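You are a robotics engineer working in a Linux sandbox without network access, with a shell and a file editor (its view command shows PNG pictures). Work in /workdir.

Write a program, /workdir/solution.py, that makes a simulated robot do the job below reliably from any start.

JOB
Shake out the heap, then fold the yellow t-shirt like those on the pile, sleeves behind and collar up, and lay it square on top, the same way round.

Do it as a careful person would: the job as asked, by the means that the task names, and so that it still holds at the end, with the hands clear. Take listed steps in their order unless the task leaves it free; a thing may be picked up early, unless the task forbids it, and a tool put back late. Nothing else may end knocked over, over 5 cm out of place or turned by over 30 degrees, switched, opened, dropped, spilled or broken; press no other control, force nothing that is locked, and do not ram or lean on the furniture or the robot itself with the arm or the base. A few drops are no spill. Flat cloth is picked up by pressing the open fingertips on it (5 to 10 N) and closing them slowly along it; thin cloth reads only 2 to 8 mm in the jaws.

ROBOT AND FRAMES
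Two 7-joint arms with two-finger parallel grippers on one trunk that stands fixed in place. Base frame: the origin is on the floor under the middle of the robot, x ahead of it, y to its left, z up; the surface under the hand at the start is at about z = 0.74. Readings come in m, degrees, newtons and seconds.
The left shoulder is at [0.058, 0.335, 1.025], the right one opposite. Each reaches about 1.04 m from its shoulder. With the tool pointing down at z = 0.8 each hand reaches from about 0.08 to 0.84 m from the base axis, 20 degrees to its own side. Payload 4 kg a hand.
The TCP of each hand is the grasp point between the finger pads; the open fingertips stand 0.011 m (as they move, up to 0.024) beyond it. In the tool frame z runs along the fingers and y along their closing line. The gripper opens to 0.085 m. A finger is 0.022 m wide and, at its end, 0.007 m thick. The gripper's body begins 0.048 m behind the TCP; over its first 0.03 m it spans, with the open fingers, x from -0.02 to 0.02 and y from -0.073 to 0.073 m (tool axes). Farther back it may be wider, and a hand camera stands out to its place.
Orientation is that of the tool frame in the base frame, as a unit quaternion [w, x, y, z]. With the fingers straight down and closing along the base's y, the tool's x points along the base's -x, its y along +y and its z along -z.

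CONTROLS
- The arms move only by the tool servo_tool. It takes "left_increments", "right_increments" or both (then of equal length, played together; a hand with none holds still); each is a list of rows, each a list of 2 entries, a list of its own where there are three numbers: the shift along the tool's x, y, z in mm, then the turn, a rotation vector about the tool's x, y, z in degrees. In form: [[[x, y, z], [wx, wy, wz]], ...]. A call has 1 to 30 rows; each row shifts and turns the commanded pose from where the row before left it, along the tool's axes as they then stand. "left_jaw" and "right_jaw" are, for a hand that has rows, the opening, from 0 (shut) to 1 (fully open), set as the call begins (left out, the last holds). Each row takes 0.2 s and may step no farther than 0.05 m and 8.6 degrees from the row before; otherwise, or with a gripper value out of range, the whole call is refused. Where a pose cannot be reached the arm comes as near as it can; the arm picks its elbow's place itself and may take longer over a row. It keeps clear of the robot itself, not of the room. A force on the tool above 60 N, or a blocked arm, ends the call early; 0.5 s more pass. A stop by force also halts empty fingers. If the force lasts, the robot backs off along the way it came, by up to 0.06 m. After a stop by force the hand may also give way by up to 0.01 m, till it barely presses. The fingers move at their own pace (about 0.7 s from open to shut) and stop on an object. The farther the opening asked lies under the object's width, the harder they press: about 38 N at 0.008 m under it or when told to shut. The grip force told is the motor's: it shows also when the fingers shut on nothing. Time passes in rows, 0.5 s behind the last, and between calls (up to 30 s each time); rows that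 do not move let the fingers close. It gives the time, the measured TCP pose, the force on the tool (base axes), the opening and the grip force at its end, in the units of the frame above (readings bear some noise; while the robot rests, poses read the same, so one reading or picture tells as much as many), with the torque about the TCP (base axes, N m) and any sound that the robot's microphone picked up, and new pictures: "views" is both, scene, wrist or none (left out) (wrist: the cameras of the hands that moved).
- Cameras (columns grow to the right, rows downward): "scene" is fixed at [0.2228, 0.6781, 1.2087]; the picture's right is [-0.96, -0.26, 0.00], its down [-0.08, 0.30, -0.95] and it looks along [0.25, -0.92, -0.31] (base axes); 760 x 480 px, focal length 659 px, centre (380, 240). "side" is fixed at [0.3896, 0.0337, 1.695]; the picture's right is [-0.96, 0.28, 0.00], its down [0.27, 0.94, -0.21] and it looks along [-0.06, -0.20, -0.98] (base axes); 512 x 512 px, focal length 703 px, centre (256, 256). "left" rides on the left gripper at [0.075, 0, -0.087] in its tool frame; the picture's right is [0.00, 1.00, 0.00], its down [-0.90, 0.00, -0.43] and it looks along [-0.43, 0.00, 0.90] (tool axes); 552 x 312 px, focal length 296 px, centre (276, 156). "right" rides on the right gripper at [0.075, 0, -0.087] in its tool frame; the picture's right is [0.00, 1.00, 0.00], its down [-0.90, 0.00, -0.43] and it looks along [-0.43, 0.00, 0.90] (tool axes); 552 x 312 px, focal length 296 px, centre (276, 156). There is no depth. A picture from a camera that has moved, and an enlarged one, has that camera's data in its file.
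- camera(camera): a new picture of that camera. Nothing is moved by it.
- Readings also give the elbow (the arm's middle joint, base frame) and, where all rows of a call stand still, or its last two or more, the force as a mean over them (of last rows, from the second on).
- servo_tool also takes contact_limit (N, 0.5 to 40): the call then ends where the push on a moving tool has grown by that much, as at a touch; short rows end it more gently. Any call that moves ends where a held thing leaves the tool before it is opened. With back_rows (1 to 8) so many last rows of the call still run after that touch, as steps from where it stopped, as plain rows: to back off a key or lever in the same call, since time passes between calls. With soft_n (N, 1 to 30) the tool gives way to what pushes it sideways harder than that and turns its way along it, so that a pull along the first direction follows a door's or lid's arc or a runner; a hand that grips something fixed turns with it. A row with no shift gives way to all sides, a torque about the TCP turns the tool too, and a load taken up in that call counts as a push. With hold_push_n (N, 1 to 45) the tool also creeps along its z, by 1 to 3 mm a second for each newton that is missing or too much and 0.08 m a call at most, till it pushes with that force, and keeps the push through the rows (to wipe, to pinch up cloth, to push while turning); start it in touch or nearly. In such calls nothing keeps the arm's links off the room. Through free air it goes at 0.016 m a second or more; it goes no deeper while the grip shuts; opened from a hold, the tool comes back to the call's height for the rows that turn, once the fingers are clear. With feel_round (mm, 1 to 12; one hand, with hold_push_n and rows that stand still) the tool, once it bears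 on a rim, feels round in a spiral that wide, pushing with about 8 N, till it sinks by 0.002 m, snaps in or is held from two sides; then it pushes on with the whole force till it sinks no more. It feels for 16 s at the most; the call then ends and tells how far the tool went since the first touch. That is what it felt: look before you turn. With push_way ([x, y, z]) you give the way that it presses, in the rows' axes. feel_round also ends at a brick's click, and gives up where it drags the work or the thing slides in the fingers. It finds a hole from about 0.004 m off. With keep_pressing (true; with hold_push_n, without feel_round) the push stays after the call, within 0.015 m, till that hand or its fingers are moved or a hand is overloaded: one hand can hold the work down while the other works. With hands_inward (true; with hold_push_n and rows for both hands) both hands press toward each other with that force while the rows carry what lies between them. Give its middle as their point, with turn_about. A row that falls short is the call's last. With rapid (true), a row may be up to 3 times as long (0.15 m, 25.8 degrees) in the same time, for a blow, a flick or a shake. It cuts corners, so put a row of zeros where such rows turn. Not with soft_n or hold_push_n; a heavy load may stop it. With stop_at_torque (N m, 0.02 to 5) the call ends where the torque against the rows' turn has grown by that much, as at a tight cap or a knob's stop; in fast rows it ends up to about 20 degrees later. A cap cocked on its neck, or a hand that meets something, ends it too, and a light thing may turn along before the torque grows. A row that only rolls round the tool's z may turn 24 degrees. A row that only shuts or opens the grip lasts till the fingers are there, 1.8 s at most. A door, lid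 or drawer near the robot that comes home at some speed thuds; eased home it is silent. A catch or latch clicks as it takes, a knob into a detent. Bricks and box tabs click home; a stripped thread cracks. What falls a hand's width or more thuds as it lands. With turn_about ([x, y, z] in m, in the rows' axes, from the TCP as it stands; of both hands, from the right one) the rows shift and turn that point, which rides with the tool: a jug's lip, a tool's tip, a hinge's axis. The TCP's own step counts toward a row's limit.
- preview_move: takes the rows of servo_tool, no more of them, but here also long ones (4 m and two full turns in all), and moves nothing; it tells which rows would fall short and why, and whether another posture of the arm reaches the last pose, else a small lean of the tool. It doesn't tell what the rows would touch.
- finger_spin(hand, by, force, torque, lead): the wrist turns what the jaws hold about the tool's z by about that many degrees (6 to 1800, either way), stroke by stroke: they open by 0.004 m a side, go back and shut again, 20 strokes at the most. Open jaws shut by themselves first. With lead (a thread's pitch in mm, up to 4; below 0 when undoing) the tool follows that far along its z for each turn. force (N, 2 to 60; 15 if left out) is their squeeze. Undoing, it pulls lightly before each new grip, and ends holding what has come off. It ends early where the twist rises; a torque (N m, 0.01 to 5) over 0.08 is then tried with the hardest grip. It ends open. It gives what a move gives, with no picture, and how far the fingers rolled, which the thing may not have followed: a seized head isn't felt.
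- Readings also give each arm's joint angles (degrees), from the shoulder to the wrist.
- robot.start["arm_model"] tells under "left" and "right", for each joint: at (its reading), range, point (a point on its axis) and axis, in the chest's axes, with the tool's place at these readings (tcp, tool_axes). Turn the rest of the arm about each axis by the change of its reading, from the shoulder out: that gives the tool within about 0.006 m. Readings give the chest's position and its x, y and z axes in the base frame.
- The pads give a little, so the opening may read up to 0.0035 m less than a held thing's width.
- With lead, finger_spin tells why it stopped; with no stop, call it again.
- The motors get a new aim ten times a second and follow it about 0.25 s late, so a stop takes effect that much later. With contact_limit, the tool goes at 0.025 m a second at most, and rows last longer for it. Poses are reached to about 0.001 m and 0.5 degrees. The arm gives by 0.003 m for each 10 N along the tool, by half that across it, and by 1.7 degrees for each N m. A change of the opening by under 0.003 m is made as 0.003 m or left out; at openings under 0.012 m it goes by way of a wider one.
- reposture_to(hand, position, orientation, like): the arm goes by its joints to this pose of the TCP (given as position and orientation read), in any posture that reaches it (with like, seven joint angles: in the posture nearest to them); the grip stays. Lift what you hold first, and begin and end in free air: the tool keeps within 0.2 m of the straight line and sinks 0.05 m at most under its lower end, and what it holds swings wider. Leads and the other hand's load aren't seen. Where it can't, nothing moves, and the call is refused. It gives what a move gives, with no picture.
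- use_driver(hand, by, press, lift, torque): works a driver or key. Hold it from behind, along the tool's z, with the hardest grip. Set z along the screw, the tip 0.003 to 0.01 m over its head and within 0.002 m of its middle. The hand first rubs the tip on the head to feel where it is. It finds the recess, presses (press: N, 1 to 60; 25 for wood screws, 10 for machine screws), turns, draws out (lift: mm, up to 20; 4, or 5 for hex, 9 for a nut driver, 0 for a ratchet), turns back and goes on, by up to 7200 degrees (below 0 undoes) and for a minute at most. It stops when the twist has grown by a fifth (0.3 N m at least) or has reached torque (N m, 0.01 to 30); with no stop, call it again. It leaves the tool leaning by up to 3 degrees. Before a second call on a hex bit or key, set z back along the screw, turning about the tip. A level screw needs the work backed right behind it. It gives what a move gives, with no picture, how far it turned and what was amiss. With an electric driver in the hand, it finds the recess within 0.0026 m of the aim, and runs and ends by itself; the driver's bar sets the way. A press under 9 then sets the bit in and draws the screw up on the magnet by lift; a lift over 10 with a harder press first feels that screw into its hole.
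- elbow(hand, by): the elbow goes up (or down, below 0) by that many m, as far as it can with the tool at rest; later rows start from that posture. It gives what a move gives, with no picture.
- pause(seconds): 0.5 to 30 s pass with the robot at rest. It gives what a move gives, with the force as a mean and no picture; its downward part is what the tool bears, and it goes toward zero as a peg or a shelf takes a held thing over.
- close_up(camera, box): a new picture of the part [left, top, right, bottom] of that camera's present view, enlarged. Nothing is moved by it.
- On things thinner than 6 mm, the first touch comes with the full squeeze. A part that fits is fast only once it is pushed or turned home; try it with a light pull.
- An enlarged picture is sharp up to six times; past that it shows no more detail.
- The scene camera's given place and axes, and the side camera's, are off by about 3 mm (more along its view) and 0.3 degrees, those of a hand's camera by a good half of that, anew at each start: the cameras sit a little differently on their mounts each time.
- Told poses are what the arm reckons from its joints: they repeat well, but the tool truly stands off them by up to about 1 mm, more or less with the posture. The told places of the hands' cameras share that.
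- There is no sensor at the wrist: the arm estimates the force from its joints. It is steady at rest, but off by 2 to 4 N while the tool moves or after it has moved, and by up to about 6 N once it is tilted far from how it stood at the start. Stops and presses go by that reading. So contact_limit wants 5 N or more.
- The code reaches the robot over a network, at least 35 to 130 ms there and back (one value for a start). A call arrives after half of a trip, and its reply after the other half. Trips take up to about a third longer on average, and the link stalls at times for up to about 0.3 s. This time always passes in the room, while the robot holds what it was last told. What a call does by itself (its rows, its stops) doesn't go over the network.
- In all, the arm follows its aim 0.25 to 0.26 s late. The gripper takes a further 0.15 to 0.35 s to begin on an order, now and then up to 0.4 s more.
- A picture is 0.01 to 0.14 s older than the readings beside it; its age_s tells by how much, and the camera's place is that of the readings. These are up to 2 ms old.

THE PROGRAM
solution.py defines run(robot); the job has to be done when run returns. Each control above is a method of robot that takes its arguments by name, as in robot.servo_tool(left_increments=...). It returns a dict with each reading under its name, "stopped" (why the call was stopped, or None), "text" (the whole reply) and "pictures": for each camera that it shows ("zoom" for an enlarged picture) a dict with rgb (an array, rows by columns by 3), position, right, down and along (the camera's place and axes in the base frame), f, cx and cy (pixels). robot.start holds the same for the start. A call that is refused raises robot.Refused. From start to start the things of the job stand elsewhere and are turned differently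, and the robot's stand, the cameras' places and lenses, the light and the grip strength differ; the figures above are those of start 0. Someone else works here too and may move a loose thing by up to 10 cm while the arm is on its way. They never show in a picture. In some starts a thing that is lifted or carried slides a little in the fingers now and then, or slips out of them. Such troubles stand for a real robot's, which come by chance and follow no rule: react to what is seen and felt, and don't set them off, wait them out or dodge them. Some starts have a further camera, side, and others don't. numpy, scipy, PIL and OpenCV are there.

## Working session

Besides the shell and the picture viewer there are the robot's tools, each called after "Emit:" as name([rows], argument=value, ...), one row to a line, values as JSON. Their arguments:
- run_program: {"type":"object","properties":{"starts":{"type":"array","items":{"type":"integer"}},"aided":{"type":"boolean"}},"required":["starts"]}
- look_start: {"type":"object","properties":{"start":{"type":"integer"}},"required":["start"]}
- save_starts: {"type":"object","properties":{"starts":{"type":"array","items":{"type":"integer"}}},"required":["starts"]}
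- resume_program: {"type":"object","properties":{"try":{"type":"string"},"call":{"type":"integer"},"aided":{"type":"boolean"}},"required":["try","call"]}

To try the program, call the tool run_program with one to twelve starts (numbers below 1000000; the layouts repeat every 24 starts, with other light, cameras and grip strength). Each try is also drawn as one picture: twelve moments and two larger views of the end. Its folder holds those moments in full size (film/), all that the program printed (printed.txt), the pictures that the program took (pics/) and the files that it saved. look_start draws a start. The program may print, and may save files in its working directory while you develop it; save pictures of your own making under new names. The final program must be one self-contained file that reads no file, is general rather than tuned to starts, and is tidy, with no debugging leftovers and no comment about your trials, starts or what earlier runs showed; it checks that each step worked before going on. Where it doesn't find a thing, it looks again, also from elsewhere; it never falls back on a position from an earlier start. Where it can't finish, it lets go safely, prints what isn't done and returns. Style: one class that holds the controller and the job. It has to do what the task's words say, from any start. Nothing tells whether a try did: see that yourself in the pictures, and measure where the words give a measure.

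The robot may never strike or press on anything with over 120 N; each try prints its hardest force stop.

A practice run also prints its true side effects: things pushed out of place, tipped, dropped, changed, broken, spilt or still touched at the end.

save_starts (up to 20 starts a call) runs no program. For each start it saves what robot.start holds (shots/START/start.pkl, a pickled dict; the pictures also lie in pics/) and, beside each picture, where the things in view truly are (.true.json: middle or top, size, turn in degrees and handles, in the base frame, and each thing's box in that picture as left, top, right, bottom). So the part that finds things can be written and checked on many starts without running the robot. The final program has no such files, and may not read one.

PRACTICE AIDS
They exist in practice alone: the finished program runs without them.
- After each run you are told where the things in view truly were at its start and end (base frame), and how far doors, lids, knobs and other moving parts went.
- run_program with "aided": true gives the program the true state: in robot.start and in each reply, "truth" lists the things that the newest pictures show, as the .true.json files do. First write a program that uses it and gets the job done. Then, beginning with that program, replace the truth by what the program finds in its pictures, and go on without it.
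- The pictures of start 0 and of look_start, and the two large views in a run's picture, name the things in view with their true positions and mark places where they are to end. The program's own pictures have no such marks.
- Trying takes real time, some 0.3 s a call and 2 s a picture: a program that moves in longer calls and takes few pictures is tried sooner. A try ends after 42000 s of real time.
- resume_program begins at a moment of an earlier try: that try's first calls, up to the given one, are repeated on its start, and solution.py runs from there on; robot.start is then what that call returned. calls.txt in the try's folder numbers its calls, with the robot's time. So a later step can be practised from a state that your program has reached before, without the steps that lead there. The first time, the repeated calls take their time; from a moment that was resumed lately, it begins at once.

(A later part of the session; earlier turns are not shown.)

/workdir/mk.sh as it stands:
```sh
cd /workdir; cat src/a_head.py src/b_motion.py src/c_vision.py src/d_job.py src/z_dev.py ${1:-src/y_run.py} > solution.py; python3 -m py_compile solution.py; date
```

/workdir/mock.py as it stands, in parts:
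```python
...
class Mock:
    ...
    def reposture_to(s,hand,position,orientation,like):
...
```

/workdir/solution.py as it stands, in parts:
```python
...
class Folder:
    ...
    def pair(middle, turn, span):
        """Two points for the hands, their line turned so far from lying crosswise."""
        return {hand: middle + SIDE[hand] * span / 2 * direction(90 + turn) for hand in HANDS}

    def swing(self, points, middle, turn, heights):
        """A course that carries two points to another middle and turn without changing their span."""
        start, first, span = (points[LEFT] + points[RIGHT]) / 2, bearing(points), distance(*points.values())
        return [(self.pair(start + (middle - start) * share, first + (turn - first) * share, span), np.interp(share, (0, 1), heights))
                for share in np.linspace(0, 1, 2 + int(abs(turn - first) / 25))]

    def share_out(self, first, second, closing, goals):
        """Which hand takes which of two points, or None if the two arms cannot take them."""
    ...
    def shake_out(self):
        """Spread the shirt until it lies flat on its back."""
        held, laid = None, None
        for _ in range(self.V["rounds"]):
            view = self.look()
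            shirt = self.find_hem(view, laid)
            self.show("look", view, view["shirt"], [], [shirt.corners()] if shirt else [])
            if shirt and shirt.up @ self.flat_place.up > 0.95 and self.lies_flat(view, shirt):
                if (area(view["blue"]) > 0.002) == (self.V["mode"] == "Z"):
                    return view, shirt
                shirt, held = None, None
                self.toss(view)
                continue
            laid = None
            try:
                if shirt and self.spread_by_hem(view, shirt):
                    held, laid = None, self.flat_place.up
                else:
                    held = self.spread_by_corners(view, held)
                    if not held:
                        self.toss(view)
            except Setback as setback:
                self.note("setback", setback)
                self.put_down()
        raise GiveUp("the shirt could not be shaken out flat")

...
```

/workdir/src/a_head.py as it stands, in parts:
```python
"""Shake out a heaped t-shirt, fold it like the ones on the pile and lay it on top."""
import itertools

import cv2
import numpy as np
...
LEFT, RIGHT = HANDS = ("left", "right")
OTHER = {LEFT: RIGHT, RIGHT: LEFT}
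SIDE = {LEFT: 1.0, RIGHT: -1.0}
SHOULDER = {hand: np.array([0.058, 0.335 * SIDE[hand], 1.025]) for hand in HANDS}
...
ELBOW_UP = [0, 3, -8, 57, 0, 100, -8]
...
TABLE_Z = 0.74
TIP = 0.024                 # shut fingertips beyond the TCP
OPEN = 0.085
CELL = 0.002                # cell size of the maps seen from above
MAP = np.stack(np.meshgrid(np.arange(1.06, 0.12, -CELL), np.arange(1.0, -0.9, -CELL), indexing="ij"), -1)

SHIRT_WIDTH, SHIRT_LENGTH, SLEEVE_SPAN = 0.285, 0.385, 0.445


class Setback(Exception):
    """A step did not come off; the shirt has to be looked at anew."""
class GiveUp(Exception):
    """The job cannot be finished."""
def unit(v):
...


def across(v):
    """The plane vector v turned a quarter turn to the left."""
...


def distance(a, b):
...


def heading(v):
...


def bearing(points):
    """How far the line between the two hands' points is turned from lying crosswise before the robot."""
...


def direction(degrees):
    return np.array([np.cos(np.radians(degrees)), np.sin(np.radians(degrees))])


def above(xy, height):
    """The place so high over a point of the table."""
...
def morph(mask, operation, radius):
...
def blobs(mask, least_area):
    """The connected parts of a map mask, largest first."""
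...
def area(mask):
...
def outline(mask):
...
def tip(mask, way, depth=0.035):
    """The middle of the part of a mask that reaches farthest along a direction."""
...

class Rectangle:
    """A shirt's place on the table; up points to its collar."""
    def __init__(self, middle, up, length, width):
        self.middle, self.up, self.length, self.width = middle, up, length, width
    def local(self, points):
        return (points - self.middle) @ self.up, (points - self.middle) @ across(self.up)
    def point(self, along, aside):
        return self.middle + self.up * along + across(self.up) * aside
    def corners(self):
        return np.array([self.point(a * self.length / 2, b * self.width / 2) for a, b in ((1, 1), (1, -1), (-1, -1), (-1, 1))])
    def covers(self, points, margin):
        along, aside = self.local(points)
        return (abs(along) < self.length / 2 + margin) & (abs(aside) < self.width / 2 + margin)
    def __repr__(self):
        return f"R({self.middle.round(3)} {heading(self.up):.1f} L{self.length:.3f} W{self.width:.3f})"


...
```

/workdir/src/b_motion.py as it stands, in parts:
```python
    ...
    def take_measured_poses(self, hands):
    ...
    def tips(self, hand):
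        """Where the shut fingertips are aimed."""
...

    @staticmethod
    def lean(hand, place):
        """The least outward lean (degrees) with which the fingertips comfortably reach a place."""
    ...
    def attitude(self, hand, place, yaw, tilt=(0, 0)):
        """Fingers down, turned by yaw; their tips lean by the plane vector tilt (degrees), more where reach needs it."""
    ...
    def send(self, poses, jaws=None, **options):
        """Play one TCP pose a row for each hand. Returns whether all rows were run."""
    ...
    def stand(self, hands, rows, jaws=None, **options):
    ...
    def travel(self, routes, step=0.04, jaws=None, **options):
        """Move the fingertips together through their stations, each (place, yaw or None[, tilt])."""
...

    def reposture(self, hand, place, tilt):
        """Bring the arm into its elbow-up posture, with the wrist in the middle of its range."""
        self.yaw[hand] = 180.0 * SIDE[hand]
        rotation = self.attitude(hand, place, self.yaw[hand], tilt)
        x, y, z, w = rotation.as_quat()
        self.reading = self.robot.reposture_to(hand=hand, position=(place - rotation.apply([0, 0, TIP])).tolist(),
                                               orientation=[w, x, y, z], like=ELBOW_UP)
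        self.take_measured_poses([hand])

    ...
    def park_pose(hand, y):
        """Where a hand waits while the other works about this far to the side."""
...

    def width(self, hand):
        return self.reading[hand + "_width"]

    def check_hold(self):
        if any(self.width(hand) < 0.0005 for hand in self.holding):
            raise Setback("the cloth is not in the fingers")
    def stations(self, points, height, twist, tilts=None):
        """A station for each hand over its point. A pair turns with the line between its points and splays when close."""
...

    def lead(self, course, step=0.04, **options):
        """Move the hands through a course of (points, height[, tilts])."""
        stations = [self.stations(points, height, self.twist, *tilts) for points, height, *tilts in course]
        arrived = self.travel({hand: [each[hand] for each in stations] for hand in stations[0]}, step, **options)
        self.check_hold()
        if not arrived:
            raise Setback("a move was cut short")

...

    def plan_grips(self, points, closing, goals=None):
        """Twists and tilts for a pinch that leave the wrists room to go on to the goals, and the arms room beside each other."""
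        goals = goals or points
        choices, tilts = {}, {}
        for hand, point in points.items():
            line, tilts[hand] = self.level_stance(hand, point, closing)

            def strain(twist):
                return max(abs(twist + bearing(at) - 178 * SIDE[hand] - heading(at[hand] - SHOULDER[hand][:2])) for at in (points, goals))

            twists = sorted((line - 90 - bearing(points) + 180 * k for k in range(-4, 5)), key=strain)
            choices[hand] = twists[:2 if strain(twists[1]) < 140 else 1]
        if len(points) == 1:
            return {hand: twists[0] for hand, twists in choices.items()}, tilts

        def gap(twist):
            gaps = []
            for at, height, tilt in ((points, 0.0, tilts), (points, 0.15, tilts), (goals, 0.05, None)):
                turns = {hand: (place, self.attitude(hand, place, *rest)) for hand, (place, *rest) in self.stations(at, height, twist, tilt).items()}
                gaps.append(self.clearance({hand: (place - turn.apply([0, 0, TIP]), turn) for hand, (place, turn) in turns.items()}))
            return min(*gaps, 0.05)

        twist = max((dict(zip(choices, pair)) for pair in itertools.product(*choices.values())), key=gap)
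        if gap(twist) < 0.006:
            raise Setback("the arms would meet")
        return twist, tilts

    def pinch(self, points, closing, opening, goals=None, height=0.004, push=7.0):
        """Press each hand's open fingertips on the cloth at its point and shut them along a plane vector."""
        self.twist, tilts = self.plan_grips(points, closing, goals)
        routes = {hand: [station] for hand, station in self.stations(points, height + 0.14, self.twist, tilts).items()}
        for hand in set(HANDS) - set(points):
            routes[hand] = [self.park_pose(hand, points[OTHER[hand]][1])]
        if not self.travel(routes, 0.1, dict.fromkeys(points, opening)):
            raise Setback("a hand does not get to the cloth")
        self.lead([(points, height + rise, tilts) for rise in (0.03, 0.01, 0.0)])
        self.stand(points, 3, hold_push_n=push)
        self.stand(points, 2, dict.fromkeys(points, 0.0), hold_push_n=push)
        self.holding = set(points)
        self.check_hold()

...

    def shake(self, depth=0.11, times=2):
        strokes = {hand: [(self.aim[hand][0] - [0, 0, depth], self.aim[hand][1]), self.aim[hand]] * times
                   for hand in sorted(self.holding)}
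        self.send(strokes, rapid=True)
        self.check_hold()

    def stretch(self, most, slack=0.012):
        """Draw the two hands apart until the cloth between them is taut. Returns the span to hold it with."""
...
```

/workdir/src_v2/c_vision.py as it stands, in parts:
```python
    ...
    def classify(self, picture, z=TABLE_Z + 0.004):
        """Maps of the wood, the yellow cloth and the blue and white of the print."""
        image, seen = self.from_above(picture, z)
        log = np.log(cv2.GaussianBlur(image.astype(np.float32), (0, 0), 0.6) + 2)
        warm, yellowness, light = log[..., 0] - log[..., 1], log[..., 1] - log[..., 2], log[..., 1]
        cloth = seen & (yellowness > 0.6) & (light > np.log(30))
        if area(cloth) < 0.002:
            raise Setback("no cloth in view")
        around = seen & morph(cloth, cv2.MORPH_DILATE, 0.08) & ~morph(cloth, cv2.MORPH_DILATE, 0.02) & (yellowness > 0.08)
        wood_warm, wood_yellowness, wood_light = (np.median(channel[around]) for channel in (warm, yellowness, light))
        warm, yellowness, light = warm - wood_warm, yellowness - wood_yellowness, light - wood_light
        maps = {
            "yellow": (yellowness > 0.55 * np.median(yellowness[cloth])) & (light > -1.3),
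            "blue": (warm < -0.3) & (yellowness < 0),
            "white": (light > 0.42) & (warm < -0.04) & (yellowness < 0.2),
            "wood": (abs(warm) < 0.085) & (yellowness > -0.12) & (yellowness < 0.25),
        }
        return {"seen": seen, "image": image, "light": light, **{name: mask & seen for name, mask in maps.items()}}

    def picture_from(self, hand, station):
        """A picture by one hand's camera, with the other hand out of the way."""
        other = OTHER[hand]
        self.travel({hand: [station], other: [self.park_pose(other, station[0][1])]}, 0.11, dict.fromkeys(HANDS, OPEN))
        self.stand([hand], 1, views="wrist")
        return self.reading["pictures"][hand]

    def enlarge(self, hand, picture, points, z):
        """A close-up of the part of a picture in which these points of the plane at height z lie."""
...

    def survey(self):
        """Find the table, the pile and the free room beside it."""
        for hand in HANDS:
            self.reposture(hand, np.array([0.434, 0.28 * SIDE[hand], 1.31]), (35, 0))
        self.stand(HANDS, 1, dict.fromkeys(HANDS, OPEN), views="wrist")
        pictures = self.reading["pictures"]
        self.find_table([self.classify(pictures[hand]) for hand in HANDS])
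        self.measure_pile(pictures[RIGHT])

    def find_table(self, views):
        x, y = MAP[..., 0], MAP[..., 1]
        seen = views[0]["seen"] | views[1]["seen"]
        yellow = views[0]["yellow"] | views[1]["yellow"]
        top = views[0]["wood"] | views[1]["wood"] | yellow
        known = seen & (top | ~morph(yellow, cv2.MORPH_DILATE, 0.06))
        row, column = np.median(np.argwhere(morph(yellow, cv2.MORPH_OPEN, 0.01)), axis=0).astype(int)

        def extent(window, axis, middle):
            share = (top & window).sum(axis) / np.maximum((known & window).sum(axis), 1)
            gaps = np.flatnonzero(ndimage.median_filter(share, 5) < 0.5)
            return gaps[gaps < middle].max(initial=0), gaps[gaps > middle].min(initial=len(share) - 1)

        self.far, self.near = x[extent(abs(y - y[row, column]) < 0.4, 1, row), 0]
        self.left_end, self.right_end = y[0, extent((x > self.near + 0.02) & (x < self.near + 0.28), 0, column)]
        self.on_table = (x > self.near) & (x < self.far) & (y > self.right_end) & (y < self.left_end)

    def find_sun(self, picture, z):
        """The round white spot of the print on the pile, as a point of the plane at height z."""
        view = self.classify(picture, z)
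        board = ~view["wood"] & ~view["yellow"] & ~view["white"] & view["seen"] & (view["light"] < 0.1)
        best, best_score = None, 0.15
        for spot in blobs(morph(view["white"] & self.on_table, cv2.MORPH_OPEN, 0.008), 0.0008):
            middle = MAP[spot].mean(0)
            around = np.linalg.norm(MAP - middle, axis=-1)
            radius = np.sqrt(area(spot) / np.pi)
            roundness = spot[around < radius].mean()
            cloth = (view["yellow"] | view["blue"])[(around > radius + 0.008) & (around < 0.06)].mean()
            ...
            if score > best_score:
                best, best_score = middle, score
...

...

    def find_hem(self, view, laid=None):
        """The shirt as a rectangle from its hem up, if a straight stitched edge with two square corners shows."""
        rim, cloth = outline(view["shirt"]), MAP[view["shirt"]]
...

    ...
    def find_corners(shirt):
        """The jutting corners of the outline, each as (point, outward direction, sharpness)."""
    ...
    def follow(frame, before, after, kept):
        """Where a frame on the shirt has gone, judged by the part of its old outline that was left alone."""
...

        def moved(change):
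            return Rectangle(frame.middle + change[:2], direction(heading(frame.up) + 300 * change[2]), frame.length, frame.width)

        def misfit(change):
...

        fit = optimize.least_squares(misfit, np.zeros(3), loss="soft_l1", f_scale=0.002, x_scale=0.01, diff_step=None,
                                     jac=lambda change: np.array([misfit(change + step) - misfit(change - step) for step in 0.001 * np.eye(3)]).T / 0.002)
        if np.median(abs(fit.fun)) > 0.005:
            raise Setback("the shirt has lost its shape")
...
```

View /workdir/v/m.png

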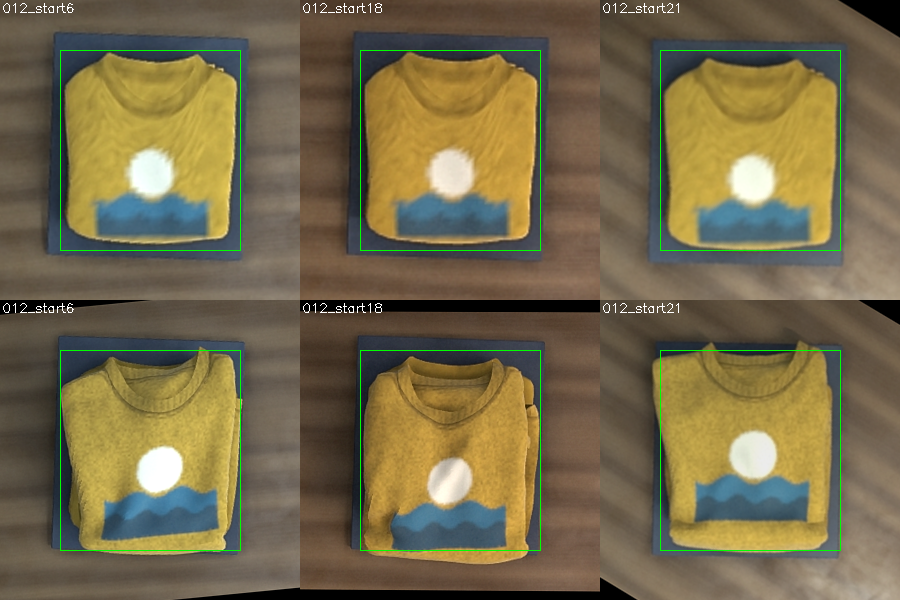

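```bash
cd /workdir && cp -r src src_v3 && python3 - <<'E'
import re
a=open('src/a_head.py').read()
a=a.replace('''SHIRT_WIDTH, SHIRT_LENGTH, SLEEVE_SPAN = 0.285, 0.385, 0.445
''','''FARTHEST = 0.965            # how far from its shoulder a hand still works on the table
EMPTY = 0.0005              # shut fingers that read less than this hold nothing
PUSH = 7.0                  # force of the fingertips on the cloth in a pinch
SPREAD_BITE = 0.03          # opening of the fingers for a pinch: to shake the shirt out,
SIDE_BITE = 0.026           # ... to fold a side,
HALF_BITE = 0.03            # ... to fold it in half
CREASE_BITE = 0.028         # ... and to carry it by its crease
SIDE_ALLOWANCE = 0.004      # cloth that the roll of a side's crease takes up
UPPER_SHARE = 0.51          # the share of the shirt's length that shows on top when it is folded

SHIRT_WIDTH, SHIRT_LENGTH, SLEEVE_SPAN = 0.285, 0.385, 0.445
ARMHOLE = 0.09              # from the collar's end of the shirt down to the middle of the armhole
''')
a=a.replace('''def direction(degrees):''','''def reach(hand, point):
    return distance(point, SHOULDER[hand][:2])


def effort(points):
    """How awkward it is for the hands to work at their points: far out, cramped or one behind the other."""
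    reaches = np.array([reach(hand, point) for hand, point in points.items()])
    return float(((reaches / 0.8) ** 6 + (0.28 / reaches) ** 4).sum() + (bearing(points) / 80) ** 2)


def direction(degrees):''')
a=a[:a.index('class Rectangle:')]+'''class Rectangle(NamedTuple):
    """A shirt's place on the table; up points to its collar."""
    middle: np.ndarray
    up: np.ndarray
    length: float
    width: float

    def local(self, points):
        return (points - self.middle) @ self.up, (points - self.middle) @ across(self.up)

    def point(self, along, aside):
        return self.middle + self.up * along + across(self.up) * aside

    def corners(self):
        return np.array([self.point(a * self.length / 2, b * self.width / 2) for a, b in ((1, 1), (1, -1), (-1, -1), (-1, 1))])

    def outside(self, points):
        """How far points lie beyond the edges."""
        along, aside = self.local(points)
        return np.maximum(abs(along) - self.length / 2, abs(aside) - self.width / 2)


def fit_rectangle(mask, up):
    """The rectangle that the outline of a mask follows; up is roughly the way of its length."""
    points, middle = outline(mask), MAP[mask].mean(0)
    for _ in range(4):
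        along, aside = (points - middle) @ up, (points - middle) @ across(up)
        flanks = [(abs(along) < 0.32 * np.ptp(along)) & (aside * sign > 0) for sign in (1, -1)]
        ends = [(abs(aside) < 0.065) & (along * sign > 0.35 * np.ptp(along)) for sign in (1, -1)]
        if min(part.sum() for part in flanks + ends) < 3:
            raise Setback("the outline is no rectangle")
        slants = [np.polyfit(along[side], aside[side], 1)[0] for side in flanks]
        if np.ptp(along) < 0.3:
            slants.append(-np.polyfit(aside[ends[1]], along[ends[1]], 1)[0])
        left, right = np.median(aside[flanks[0]]), np.median(aside[flanks[1]])
        top, bottom = along[ends[0]].max(), np.percentile(along[ends[1]], 25)
        middle = middle + up * (top + bottom) / 2 + across(up) * (left + right) / 2
        up = unit(up + across(up) * np.mean(slants))
    return Rectangle(middle, up, top - bottom, left - right)


class Folder:
    """The controller of the two arms and the job that they do."""

    def __init__(self, robot):
        self.robot = robot
        self.reading = robot.start
        self.aim = {}
        self.yaw = {hand: 180.0 * SIDE[hand] for hand in HANDS}
        self.holding = set()
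        self.twist = {}
        self.chance = np.random.default_rng(0)
        self.spreads_left = 16
        self.near = self.far = self.left_end = self.right_end = self.on_table = None
        self.pile = self.pile_top = self.pile_print = self.work_y = self.flat_place = None
        self.take_measured_poses(HANDS)
'''
a=a.replace('import itertools\n','import itertools\nfrom typing import NamedTuple\n')
open('src/a_head.py','w').write(a)

b=open('src/b_motion.py').read()
b=b[:b.index('    def reposture(')]+'''    def withdraw(self, shift=0.0):
        """Raise the empty hands high over the table, elbows up and wrists in the middle of their range."""
        for hand in HANDS:
            position, rotation = self.aim[hand]
            if position[2] < TABLE_Z + 0.15:
                self.send({hand: [(position + [0, 0, rise], rotation) for rise in (0.04, 0.08, 0.12)]}, {hand: OPEN})
        for hand in sorted(HANDS, key=lambda hand: -SIDE[hand] * self.aim[hand][0][1]):
            place = np.array([0.434, 0.28 * SIDE[hand] + shift, 1.31])
            self.yaw[hand] = 180.0 * SIDE[hand]
            rotation = self.attitude(hand, place, self.yaw[hand], (35, 0))
            x, y, z, w = rotation.as_quat()
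            self.reading = self.robot.reposture_to(hand=hand, position=(place - rotation.apply([0, 0, TIP])).tolist(),
                                                   orientation=[w, x, y, z], like=ELBOW_UP)
            self.take_measured_poses([hand])

'''+b[b.index('    @staticmethod\n    def park_pose'):]
b=b.replace('''    def width(self, hand):
        return self.reading[hand + "_width"]

    def check_hold(self):
        if any(self.width(hand) < 0.0005 for hand in self.holding):''','''    def is_empty(self, hand):
        return self.reading[hand + "_width"] < EMPTY

    def check_hold(self):
        if any(self.is_empty(hand) for hand in self.holding):''')
b=b.replace('''    def lead(self, course, step=0.04, **options):''','''    def lead(self, course, step=0.04):''').replace('''for hand in stations[0]}, step, **options)''','''for hand in stations[0]}, step)''')
b=b.replace('''def plan_grips(self, points, closing, goals=None):''','''def plan_grips(self, points, closing, goals):''').replace('''        goals = goals or points
''','')
b=b.replace('''            choices[hand] = twists[:2''','''            if strain(twists[0]) > 168 or reach(hand, goals[hand]) > FARTHEST:
                raise Setback("a hand cannot get from the cloth to its goal")
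            choices[hand] = twists[:2''')
i,j=b.index('    def pinch('),b.index('    def shake(')
b=b[:i]+'''    def share_out(self, points, closing, goals):
        """Which hand takes which of one or two points to its goal, as (points, goals) by hand; None if the arms cannot."""
        options = [(dict(zip(hands, points)), dict(zip(hands, goals))) for hands in itertools.permutations(HANDS, len(points))]
        for option in sorted(options, key=lambda option: sum(map(effort, option))):
            if max(abs(bearing(at)) for at in option) < 110:
                with contextlib.suppress(Setback):
                    self.plan_grips(option[0], closing, option[1])
                    return option
        return None

    def nudge(self, shifts, jaws=None):
        """Shift each hand, without turning it, by one offset a row from where it is."""
        self.send({hand: [(self.aim[hand][0] + shift, self.aim[hand][1]) for shift in rows] for hand, rows in shifts.items()}, jaws)

    def pinch(self, points, closing, goals, bite, inside, height=0.004):
        """Press each hand's open fingertips on the cloth at its point and shut them along a plane vector.

        A hand that stays empty tries again a little nearer to the point inside. Returns the points that are held.
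        """
        self.twist, tilts = self.plan_grips(points, closing, goals)
        routes = {hand: [station] for hand, station in self.stations(points, height + 0.14, self.twist, tilts).items()}
        for hand in set(HANDS) - set(points):
            routes[hand] = [self.park_pose(hand, points[OTHER[hand]][1])]
        if not self.travel(routes, 0.1, dict.fromkeys(points, bite)):
            raise Setback("a hand does not get to the cloth")
        self.lead([(points, height + rise, tilts) for rise in (0.03, 0.01, 0.0)])
        points, empty = dict(points), list(points)
        for attempt in range(3):
            if attempt:
                steps = {hand: 0.011 * unit(inside - points[hand]) for hand in empty}
                points.update({hand: points[hand] + step for hand, step in steps.items()})
                self.nudge({hand: [np.r_[step * share, rise] for share, rise in ((0, 0.02), (0, 0.03), (1, 0.03), (1, 0.02), (1, 0.01), (1, 0.004))]
                            for hand, step in steps.items()}, dict.fromkeys(empty, bite))
            self.stand(empty, 3, hold_push_n=PUSH)
            self.stand(empty, 2, dict.fromkeys(empty, 0.0), hold_push_n=PUSH)
            empty = [hand for hand in empty if self.is_empty(hand)]
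            if not empty:
                break
        self.holding = set(points)
        self.check_hold()
        return points

    def let_go(self, stroke=(0, 0), opening=0.018):
        """Open the fingers, stroke the pinched bit flat along a plane vector and rise."""
        hands = sorted(self.holding)
        self.holding = set()
        if hands:
            self.stand(hands, 2, dict.fromkeys(hands, opening))
            shifts = [np.r_[stroke, 0] * share for share in (1 / 3, 2 / 3, 1) if np.any(stroke)]
            self.nudge(dict.fromkeys(hands, shifts + [np.r_[stroke, rise] for rise in (0.02, 0.055, 0.09)]))

    def put_down(self):
        """Lay whatever is still in the fingers on the free part of the table, let go and withdraw."""
        hands = [hand for hand in sorted(self.holding) if not self.is_empty(hand)]
        places = {hand: self.tips(hand) for hand in hands}
        if hands and max(place[2] for place in places.values()) > TABLE_Z + 0.04:
            shift = np.array([self.near + 0.22, self.work_y]) - np.mean(list(places.values()), axis=0)[:2]
            with contextlib.suppress(Setback):
                for hand in self.holding.difference(hands):
                    self.travel({hand: [(self.tips(hand) + [0, 0, 0.08], None), self.park_pose(hand, self.work_y)]}, 0.1, {hand: OPEN})
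            with contextlib.suppress(Setback):
                self.travel({hand: [(np.r_[place[:2], max(place[2], TABLE_Z + 0.45)], None), (above(place[:2] + shift + [0.08, 0], 0.45), None),
                                    (above(place[:2] + shift - [0.08, 0], 0.03), None)] for hand, place in places.items()})
        self.let_go(opening=0.04)
        self.withdraw()

'''+b[j:]
open('src/b_motion.py','w').write(b)
a=open('src/a_head.py').read().replace('import itertools\n','import contextlib\nimport itertools\n'); open('src/a_head.py','w').write(a)

c=open('src/c_vision.py').read()
c=c.replace('''        other = OTHER[hand]
        self.travel({hand: [station], other: [self.park_pose(other, station[0][1])]}, 0.11, dict.fromkeys(HANDS, OPEN))
        self.stand([hand], 1, views="wrist")
        return self.reading["pictures"][hand]
''','''        routes = {hand: [station], OTHER[hand]: [self.park_pose(OTHER[hand], station[0][1])]}
        for _ in range(2):
            with contextlib.suppress(Setback):
                if self.travel(routes, 0.11, dict.fromkeys(HANDS, OPEN)):
                    self.stand([hand], 1, views="wrist")
                    return self.reading["pictures"][hand]
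            self.withdraw()
        raise Setback("a camera does not get to its place")
''')
c=c.replace('''        wood_warm, wood''','''        if area(around) < 0.002:
            raise Setback("no table in view")
        wood_warm, wood''')
i,j=c.index('    def survey('),c.index('    def find_table(')
c=c[:i]+'''    def survey(self):
        """Find the table and the pile, and choose the places for shaking out and folding."""
        for shift in (0.0, -0.15, 0.15):
            self.withdraw(shift)
            self.stand(HANDS, 1, dict.fromkeys(HANDS, OPEN), views="wrist")
            pictures = [self.reading["pictures"][hand] for hand in HANDS]
            with contextlib.suppress(Setback):
                self.find_table([self.classify(picture) for picture in pictures])
                self.find_pile(pictures)
                self.choose_places()
                return
        raise GiveUp("the table with the pile of folded shirts is not to be seen")

'''+c[j:]
i,j=c.index('    def find_sun('),c.index('    def find_hem(')
c=c[:i]+'''    def find_sun(self, pictures, z):
        """The round white spot of the print on the pile, as a point of the plane at height z."""
        best, best_score = None, 0.15
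        for view in (self.classify(picture, z) for picture in pictures):
            board = ~view["wood"] & ~view["yellow"] & ~view["white"] & view["seen"] & (view["light"] < 0.1)
            for spot in blobs(morph(view["white"] & self.on_table, cv2.MORPH_OPEN, 0.008), 0.0008):
                middle = MAP[spot].mean(0)
                around = np.linalg.norm(MAP - middle, axis=-1)
                radius = np.sqrt(area(spot) / np.pi)
                roundness = spot[around < radius].mean()
                cloth = (view["yellow"] | view["blue"])[(around > radius + 0.008) & (around < 0.06)].mean()
                score = roundness ** 4 * cloth ** 2 * min(4 * board[(around > 0.1) & (around < 0.14)].mean(), 1)
                if score > best_score:
                    best, best_score = middle, score
        if best is None:
            raise Setback("no print shows on the pile")
        return best

    def find_print(self, picture, z):
        """The print on top of the pile: its sun, the way from the waves up to the sun, and the waves' area."""
        sun = self.find_sun([picture], z)
        view = self.classify(picture, z)
        waves = morph(view["blue"], cv2.MORPH_OPEN, 0.008) & (np.linalg.norm(MAP - sun, axis=-1) < 0.058)
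        if area(waves) < 0.0005:
            raise Setback("no print shows on the pile")
        return sun, unit(sun - MAP[waves].mean(0)), area(waves)

    def picture_over(self, point, hand=None):
        """A picture straight down on a point."""
        hand = hand or (LEFT if point[1] > 0.1 else RIGHT)
        return self.picture_from(hand, (np.array([point[0] - 0.04, point[1], 1.15]), 180.0 * SIDE[hand], (22, 0)))

    def find_pile(self, overviews):
        """Find the pile in pictures of the whole table, and its height from two nearer ones."""
        z = TABLE_Z + 0.04
        rough = self.find_sun(overviews, z)
        hand = LEFT if rough[1] > 0.1 else RIGHT
        aside = np.array([0, 0.16 if rough[1] < SHOULDER[hand][1] else -0.16])
        pictures = [self.picture_over(point, hand) for point in (rough + aside, rough)]
        suns = [self.find_sun([picture], z) for picture in pictures]
        slopes = [(sun - picture["position"][:2]) / (z - picture["position"][2]) for sun, picture in zip(suns, pictures)]
        parallax = slopes[0] - slopes[1]
        self.pile_top = z + (suns[1] - suns[0]) @ parallax / (parallax @ parallax)
        self.measure_pile(pictures[1])

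    def measure_pile(self, picture):
        """The pile's place and turn from the board under it, its size from the shirts."""
        self.pile_print = sun, up, _ = self.find_print(picture, self.pile_top)
        view = self.classify(picture, TABLE_Z + 0.008)
        raised = ~view["wood"] & view["seen"] & self.on_table & (np.linalg.norm(MAP - sun - 0.03 * up, axis=-1) < 0.19)
        raised = morph(ndimage.binary_fill_holes(morph(raised, cv2.MORPH_OPEN, 0.002)), cv2.MORPH_OPEN, 0.006)
        parts = blobs(raised & (abs((MAP - sun) @ across(up)) < 0.13), 0.02)
        if not parts:
            raise Setback("the pile has no clear outline")
        board = fit_rectangle(parts[0], up)
        shirts = morph(self.classify(picture, self.pile_top - 0.012)["yellow"], cv2.MORPH_OPEN, 0.004) & (board.outside(MAP) < 0)
        along, aside = board.local(MAP[shirts])
        if distance(board.point((along.max() + along.min()) / 2, (aside.max() + aside.min()) / 2), board.middle) > 0.02:
            raise Setback("the pile has no clear outline")
        self.pile = board._replace(length=np.ptp(along) + CELL, width=np.ptp(aside) + CELL)

    def look_at_pile(self):
        """Measure the pile anew, from straight above if it has been moved."""
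        for _ in range(3):
            before = self.pile.middle
            self.measure_pile(self.picture_over(before))
            if distance(self.pile.middle, before) < 0.04:
                return

    def look(self):
        """See the shirt from above, first in the whole table and then enlarged."""
        for y in (self.work_y, self.left_end - 0.25, self.right_end + 0.25):
            hand = LEFT if y > 0 else RIGHT
            place = np.array([max(self.near + 0.075, 0.32), np.clip(y, SHOULDER[hand][1] - 0.22, SHOULDER[hand][1] + 0.22), 1.32])
            with contextlib.suppress(Setback):
                picture = self.picture_from(hand, (place, 180.0 * SIDE[hand], (30, 0)))
                whole = self.find_shirt(picture)
                return self.find_shirt(self.enlarge(hand, picture, outline(whole["shirt"]), TABLE_Z))
        raise Setback("the shirt is not to be seen on the table")

    def find_shirt(self, picture):
        view = self.classify(picture)
        camera = picture["position"]
        shift = (self.pile.middle - camera[:2]) * (self.pile_top - TABLE_Z) / (camera[2] - self.pile_top)
        pile = (self.pile.outside(MAP) < 0.02) | (self.pile.outside(MAP - shift) < 0.012)
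        room = morph(self.on_table, cv2.MORPH_DILATE, 0.02) & ~pile
        yellow = morph(view["yellow"] & room, cv2.MORPH_OPEN, 0.002)
        inner = morph(self.on_table, cv2.MORPH_ERODE, 0.006) & ~morph(pile, cv2.MORPH_DILATE, 0.016)
        printed = morph((view["blue"] | view["white"]) & inner, cv2.MORPH_OPEN, 0.004) & morph(yellow, cv2.MORPH_CLOSE, 0.07)
        parts = blobs(ndimage.binary_fill_holes(morph(yellow | printed, cv2.MORPH_CLOSE, 0.004)), 0.008)
        if not parts:
            raise Setback("the shirt is not in view")
        return {**view, "shirt": parts[0], "blue": view["blue"] & parts[0], "white": view["white"] & parts[0]}

'''+c[j:]
c=c.replace('''    def find_hem(self, view, laid=None):
        """The shirt as a rectangle from its hem up, if a straight stitched edge with two square corners shows."""''','''    def find_hem(self, view, laid):
        """The shirt as a rectangle from its hem up, if a straight edge with two square corners shows.

        The edge has to be stitched, or to lie where the hem is expected when the collar was laid out toward laid.
        """''')
c=c.replace('''        fit = optimize.least_squares(misfit, np.zeros(3), loss="soft_l1", f_scale=0.002, x_scale=0.01, diff_step=None,
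                                     jac=lambda change: np.array([misfit(change + step) - misfit(change - step) for step in 0.001 * np.eye(3)]).T / 0.002)
''','''        def slopes(change):
            return np.array([misfit(change + step) - misfit(change - step) for step in 0.001 * np.eye(3)]).T / 0.002

        fit = optimize.least_squares(misfit, np.zeros(3), slopes, loss="soft_l1", f_scale=0.002, x_scale=0.01)
''')
c=c.replace('''            return Rectangle(frame.middle + change[:2], direction(heading(frame.up) + 300 * change[2]), frame.length, frame.width)''','''            return frame._replace(middle=frame.middle + change[:2], up=direction(heading(frame.up) + 300 * change[2]))''')
open('src/c_vision.py','w').write(c)
E
cat > src/d_job.py <<'E'

    # ------------------------------------------------------------------ shaking out

    def choose_places(self):
        """Choose the sideways middle of the free room, and the handiest place in it to lay the shirt for folding."""
        pile = self.pile.corners()[:, 1]
        rooms = (pile.max() + 0.275, self.left_end - 0.26), (self.right_end + 0.26, pile.min() - 0.275)
        low, high = max(rooms, key=lambda room: room[1] - room[0])
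        self.work_y = float(np.clip(0.0, low, high)) if low < high else (low + high) / 2

        hem, neck, half = -SHIRT_LENGTH / 2, SHIRT_LENGTH / 2, SHIRT_WIDTH / 2
        flank = [*np.linspace((hem, half), (0.03, half), 5), (0.03, 0.19), (neck - 0.07, 0.2), (neck, 0.06), (neck + 0.02, 0.05)]
        rim = np.array([(along, side * aside) for along, aside in flank for side in (1, -1)])
        grips = [((along, aside), (along, -aside)) for along, aside in ((hem, half), (neck, 0.07), (hem, 0.07))]
        grips += [((hem, side * half), (neck - ARMHOLE, side * half)) for side in (1, -1)]

        def cost(place):
            points = place.point(rim[:, :1], rim[:, 1:])
            gaps = np.r_[points.min(0) - (self.near + 0.02, self.right_end + 0.02), (self.far - 0.08, self.left_end - 0.02) - points.max(0),
                         self.pile.outside(points).min() - 0.06]
            pairs = [[place.point(*at) for at in grip] for grip in grips]
            return 1000 * np.maximum(-gaps, 0).sum() + sum(min(effort(dict(zip(hands, pair))) for hands in (HANDS, HANDS[::-1])) for pair in pairs)

        self.flat_place = min((Rectangle(np.array([self.near + x, self.work_y + y]), direction(turn), SHIRT_LENGTH, SHIRT_WIDTH)
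                               for x in np.arange(0.225, 0.29, 0.01) for y in np.arange(-0.1, 0.11, 0.02) for turn in range(130, 231, 5)), key=cost)

    @staticmethod
    def pair(middle, turn, span):
        """Two points for the hands, their line turned so far from lying crosswise."""
        return {hand: middle + SIDE[hand] * span / 2 * direction(90 + turn) for hand in HANDS}

    def swing(self, points, middle, turn, heights):
        """A course that carries two points to another middle and turn without changing their span."""
        start, first, span = (points[LEFT] + points[RIGHT]) / 2, bearing(points), distance(*points.values())
        return [(self.pair(start + (middle - start) * share, first + (turn - first) * share, span), np.interp(share, (0, 1), heights))
                for share in np.linspace(0, 1, 2 + int(abs(turn - first) / 25))]

    def spread(self, view, corners, closing, goals, start, hang):
        """Lift the shirt by two corners, draw it taut, shake it and trail it out from start until the corners lie at their goals.

        Returns whether the arms could take it on.
        """
        plan = self.share_out(corners, closing, goals)
        if not plan:
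            return False
        points = self.pinch(plan[0], closing, plan[1], SPREAD_BITE, MAP[view["shirt"]].mean(0))
        turn, end = bearing(plan[1]), np.mean(goals, axis=0)
        way, shaking, high = unit(end - start), np.array([min(self.near + 0.28, 0.6), self.work_y]), hang + 0.13
        self.lead(self.swing(points, shaking, turn, (0.17, high)), 0.07)
        span = self.stretch(max(distance(*goals), distance(*corners)))
        self.lead([(self.pair(shaking, turn, span), high)])
        self.shake()
        self.lead([(self.pair(start, turn, span), hang + 0.03), (self.pair(end - 0.09 * way, turn, span), 0.07)], 0.06)
        self.lead([(self.pair(end - 0.03 * way, turn, span), 0.025), (self.pair(end, turn, span), 0.01)], 0.03)
        self.let_go()
        return True

    @staticmethod
    def shows_front(view):
        return area(view["blue"]) > 0.0025

    def spread_by_hem(self, view, shirt):
        """Take the hem's corners and lay the shirt on its front: in the place for folding, or crosswise if that is too far a turn.

        Returns the place, or None.
        """
        near_hem = view["shirt"] & (shirt.local(MAP)[0] < 0.05 - shirt.length / 2)
        corners = [tip(near_hem, unit(side * across(shirt.up) - shirt.up), 0.006) + shirt.up * 0.008 - side * across(shirt.up) * 0.012
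                   for side in ((-1, 1) if self.shows_front(view) else (1, -1))]
        crosswise = [self.flat_place._replace(middle=np.array([self.near + 0.25, self.work_y]), up=direction(turn)) for turn in (100, -100)]
        for place in [self.flat_place] + sorted(crosswise, key=lambda place: -place.up @ self.flat_place.up):
            goals = [place.point(-place.length / 2, side * (place.width - 0.035) / 2) for side in (1, -1)]
            if self.spread(view, corners, corners[0] - corners[1], goals, place.point(place.length / 2 + 0.04, 0), place.length - 0.01):
                return place
        return None

    def free_corners(self, view):
        """The corners of the outline that the fingers can get at, each as (point to pinch, outward direction, sharpness)."""
        return [(point - 0.017 * way, way, sharpness) for point, way, sharpness in self.find_corners(view["shirt"])
                if self.pile.outside(point) > 0.035 and self.near + 0.005 < point[0] < self.far - 0.06]

    def spread_by_corners(self, view, shirt, held):
        """Take the sleeves, or else the two corners that lie farthest apart, but not those held last. Returns where they are laid, or None."""
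        pairs = sorted(itertools.combinations(self.free_corners(view), 2),
                       key=lambda pair: -distance(pair[0][0] + 0.017 * pair[0][1], pair[1][0] + 0.017 * pair[1][1]) - pair[0][2] - pair[1][2])
        pairs = [(first[0], second[0]) for first, second in pairs[:6]]
        if shirt:
            upper = view["shirt"] & (shirt.local(MAP)[0] > 0)
            pairs.insert(0, [tip(upper, unit(side * across(shirt.up) + 0.3 * shirt.up), 0.03) for side in (1, -1)])
        goals = list(self.pair(np.array([self.near + 0.065, self.work_y]), 0, SLEEVE_SPAN + 0.02).values())
        start = np.array([min(self.far - 0.08, 0.86), self.work_y])
        for pair in pairs:
            first, second = sorted(pair, key=lambda point: -point[1])
            if distance(first, second) < 0.12 or held and all(min(distance(point, other) for other in held) < 0.06 for point in pair):
                continue
            if any(self.spread(view, corners, across(first - second), goals, start, 0.3) for corners in ((first, second), (second, first))):
                return goals
        return None

    def toss(self, view):
        """Lift the shirt by one of its outermost corners, shake it and trail it out toward the other side."""
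        middle = MAP[view["shirt"]].mean(0)
        corners = sorted(self.free_corners(view), key=lambda corner: -distance(corner[0], middle))[:3] or [(middle, direction(0), 0)]
        point, way, _ = corners[self.chance.integers(len(corners))]
        side = -1.0 if point[1] > middle[1] else 1.0
        start, end = (np.array([self.near + 0.22, self.work_y + side * y]) for y in (-0.2, 0.22))
        plan = self.share_out([point], way, [end])
        if not plan:
            raise Setback("the shirt is out of reach")
        (hand, point), = self.pinch(plan[0], way, plan[1], SPREAD_BITE, middle).items()
        self.lead([({hand: point}, 0.2), ({hand: (start + end) / 2}, 0.56)], 0.07)
        self.shake()
        self.lead([({hand: start}, 0.5), ({hand: end - [0, 0.04 * side]}, 0.08)], 0.06)
        self.lead([({hand: end}, 0.012)])
        self.let_go()

    def lies_ready(self, view, shirt):
        """Whether the shirt lies on its front in the place for folding, with body and shoulders spread out to their full size."""
        if self.shows_front(view) or shirt.up @ self.flat_place.up < 0.95 or distance(shirt.middle, self.flat_place.middle) > 0.06:
            return False
        along, aside = shirt.local(outline(view["shirt"]))
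        below_top = shirt.length / 2 - along
        flanks = aside[(along > 0.025 - shirt.length / 2) & (below_top > 0.2)]
        neck, shoulders = aside[below_top < 0.014], aside[abs(below_top - 0.06) < 0.004]
        return (abs(shirt.length - SHIRT_LENGTH) < 0.022 and abs(abs(flanks) - shirt.width / 2).max() < 0.02
                and abs(neck.min() + neck.max()) < 0.04 and np.ptp(neck) < 0.17 and min(shoulders.max(), -shoulders.min()) > 0.115)

    def shake_out(self):
        """Shake the shirt and spread it until it lies ready for folding."""
        held, laid, repeats = None, None, 0
        while True:
            view = self.look()
            shirt = self.find_hem(view, laid)
            if shirt and self.lies_ready(view, shirt):
                return view, shirt
            if not self.spreads_left:
                raise GiveUp("the shirt could not be shaken out flat")
            self.spreads_left -= 1
            laid = None
            try:
                place = shirt and repeats < 2 and self.spread_by_hem(view, shirt)
                if place:
                    held, laid, repeats = None, place.up, repeats + (place is self.flat_place)
                    continue
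                held, repeats = self.spread_by_corners(view, shirt, held), 0
                if held:
                    laid = direction(180)
                else:
                    self.toss(view)
            except Setback as setback:
                print("Shaking out anew:", setback)
                self.put_down()

    # ------------------------------------------------------------------ folding

    def turn_over(self, choices, crease, way, bite, height=0.004, landing=0.012):
        """Pinch the cloth and lay it over a crease, given by its middle and the way across it.

        Of the choices, each a list of one or two points, the first that the arms can take on is pinched.
        """
        def goal(point):
            beyond = (crease - point) @ way
            return point + way * max(2 * beyond - bite / 2, beyond + bite / 2)

        plan = next(filter(None, (self.share_out(points, way, [goal(point) for point in points]) for points in choices)), None)
        if not plan:
            raise Setback("the fold is out of reach")
        starts = self.pinch(plan[0], way, plan[1], bite, crease + 0.2 * way, height)
        middle = np.mean(list(starts.values()), axis=0)
        ends = {hand: goal(point) + 0.002 * unit(point - middle) for hand, point in starts.items()}
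        radius = {hand: distance(starts[hand], ends[hand]) / 2 for hand in starts}
        self.lead([({hand: starts[hand] + (ends[hand] - starts[hand]) * (1 - np.cos(angle)) / 2 for hand in starts},
                    {hand: height + (landing - height) * angle / np.pi + 0.95 * radius[hand] * np.sin(angle) for hand in starts})
                   for angle in np.linspace(0, np.pi, 7 + int(max(radius.values()) / 0.025))[1:]])
        self.let_go(0.012 * way)

    def fold_side(self, view, shirt, side):
        """Fold one side with its sleeve onto the back, then whatever still sticks out beyond the crease."""
        crease, out = self.pile.width / 2 + SIDE_ALLOWANCE, side * across(shirt.up)
        along, aside = shirt.local(MAP[view["shirt"]])
        armhole, corner = (shirt.point(at, side * min((side * aside[abs(along - at) < 0.005]).max() - SIDE_BITE / 2, shirt.width / 2 + 0.017))
                           for at in (shirt.length / 2 - ARMHOLE, 0.018 - shirt.length / 2))
        choices = [[armhole, corner], [armhole]]
        for _ in range(4):
            try:
                self.turn_over(choices, shirt.point(0, side * crease), -out, SIDE_BITE)
            except Setback as setback:
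                print("Looking at the side anew:", setback)
                self.let_go()
            before, view = view, self.look()
            shirt = self.follow(shirt, before["shirt"], view["shirt"], lambda along, aside: side * aside < 0.06)
            out = side * across(shirt.up)
            if ((MAP[view["shirt"]] - shirt.middle) @ out).max() < crease + 0.012:
                return view, shirt
            choices = [[tip(view["shirt"], out, 0.006) - out * (SIDE_BITE / 2 - 0.002)]]
        raise Setback("a side does not stay folded")

    def fold_in_half(self, view, shirt):
        """Lay the shoulders over onto the hem, so that the front with the collar comes on top."""
        strip = fit_rectangle(view["shirt"], shirt.up)
        if abs(strip.width - self.pile.width) > 0.03 or abs(strip.length - shirt.length) > 0.03:
            raise Setback("the sides are not folded to the pile's width")
        along, aside = strip.local(MAP[view["shirt"]])
        out = strip.width / 2 - 0.022
        left, middle, right = (strip.point(along[abs(aside - at) < 0.008].max() - HALF_BITE / 2 - 0.002, at) for at in (out, 0, -out))
        self.turn_over([[left, right], [middle]], strip.point(strip.length * (0.5 - UPPER_SHARE), 0), -strip.up, HALF_BITE, 0.008, 0.02)
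        return -strip.up

    # ------------------------------------------------------------------ stacking

    def find_packet(self, up):
        """The folded shirt on the table, measured from its crease; up is roughly the way to its collar."""
        view = self.look()
        packet = fit_rectangle(view["shirt"], up)
        if (area(view["blue"]) < 0.002 or packet.up @ up < 0.95 or abs(packet.length - self.pile.length) > 0.04
                or abs(packet.width - self.pile.width) > 0.035 or packet.outside(outline(view["shirt"])).max() > 0.03):
            raise Setback("the shirt is not folded like those on the pile")
        along, aside = packet.local(outline(view["shirt"]))
        edge = (abs(aside) < packet.width / 2 - 0.015) & (along < 0)
        slant, offset = np.polyfit(aside[edge], along[edge], 1)
        band = aside[abs(along - offset - 0.028) < 0.012]
        up, side = unit(packet.up - slant * across(packet.up)), (band.max() + band.min()) / 2
        length = np.clip(packet.length, self.pile.length - 0.005, self.pile.length + 0.03)
        return Rectangle(packet.point(offset + slant * side, side) + up * length / 2, up, length, np.ptp(band))

    def carry(self, packet, floor, target, level):
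        """Lift the folded shirt by its crease and lay it on a target, collar first; floor and level are the heights under the two."""
        end = (CREASE_BITE - packet.length) / 2
        start = end + packet.length + 0.015
        for asides in ((packet.width / 2 - 0.018, 0.018 - packet.width / 2), (0.0,)):
            plan = self.share_out([packet.point(end, aside) for aside in asides], packet.up, [target.point(start, aside) for aside in asides])
            if plan:
                break
        else:
            raise Setback("the pile is out of reach")
        points = self.pinch(plan[0], packet.up, plan[1], CREASE_BITE, packet.middle, floor + 0.008)

        def over_target(along):
            return {hand: target.point(packet.local(point)[0] - end + along, packet.local(point)[1]) for hand, point in points.items()}

        high = packet.length + max(floor, level) + 0.035
        self.lead([(points, high)])
        if len(points) == 2:
            self.lead(self.swing(points, np.mean(list(over_target(start).values()), axis=0), bearing(over_target(start)), (high, high)))
        else:
            self.twist = {hand: twist + heading(target.up) - heading(packet.up) for hand, twist in self.twist.items()}
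            self.lead([(over_target(start), high)])
        self.lead([(over_target(start), level + packet.length), (over_target(end + 0.035), level + 0.05), (over_target(end), level + 0.018)], 0.025)
        self.let_go(opening=0.024)

    def lies_square(self):
        """Whether the shirt on top of the pile shows its print like the one below, with nothing hanging over."""
        picture = self.picture_over(self.pile.middle)
        try:
            sun, up, waves = self.find_print(picture, self.pile_top + 0.025)
        except Setback:
            return False
        pile_sun, pile_up, pile_waves = self.pile_print
        cloth = blobs(morph(self.classify(picture, self.pile_top + 0.01)["yellow"], cv2.MORPH_OPEN, 0.002), 0)[0]
        return (abs((sun - pile_sun) @ self.pile.up) < 0.025 and abs((sun - pile_sun) @ across(self.pile.up)) < 0.018
                and up @ pile_up > np.cos(np.radians(12)) and waves > 0.7 * pile_waves and self.pile.outside(MAP[cloth]).max() < 0.02)

    def stack(self, up):
        """Lay the folded shirt on the pile; if it does not lie square, bring it back to the table and try again."""
        for _ in range(2):
            self.look_at_pile()
            packet, height = self.find_packet(up), self.pile_top - TABLE_Z
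            self.carry(packet, 0.0, self.pile, height)
            if self.lies_square():
                return
            print("The shirt does not lie square on the pile; taking it off again.")
            table, up = self.pile._replace(middle=np.array([self.near + 0.22, self.work_y])), self.pile.up
            self.carry(packet._replace(middle=self.pile.middle, up=self.pile.up), height, table, 0.0)
        raise Setback("the shirt does not come to lie square on the pile")

    # ------------------------------------------------------------------ the job

    def work(self):
        for _ in range(4):
            try:
                self.survey()
                view, shirt = self.shake_out()
                for side in (1, -1):
                    view, shirt = self.fold_side(view, shirt, side)
                self.stack(self.fold_in_half(view, shirt))
                return
            except Setback as setback:
                print("Beginning anew:", setback)
                self.put_down()
        raise GiveUp("the shirt could not be folded and laid on the pile")
E
```

```text
(no output)
```

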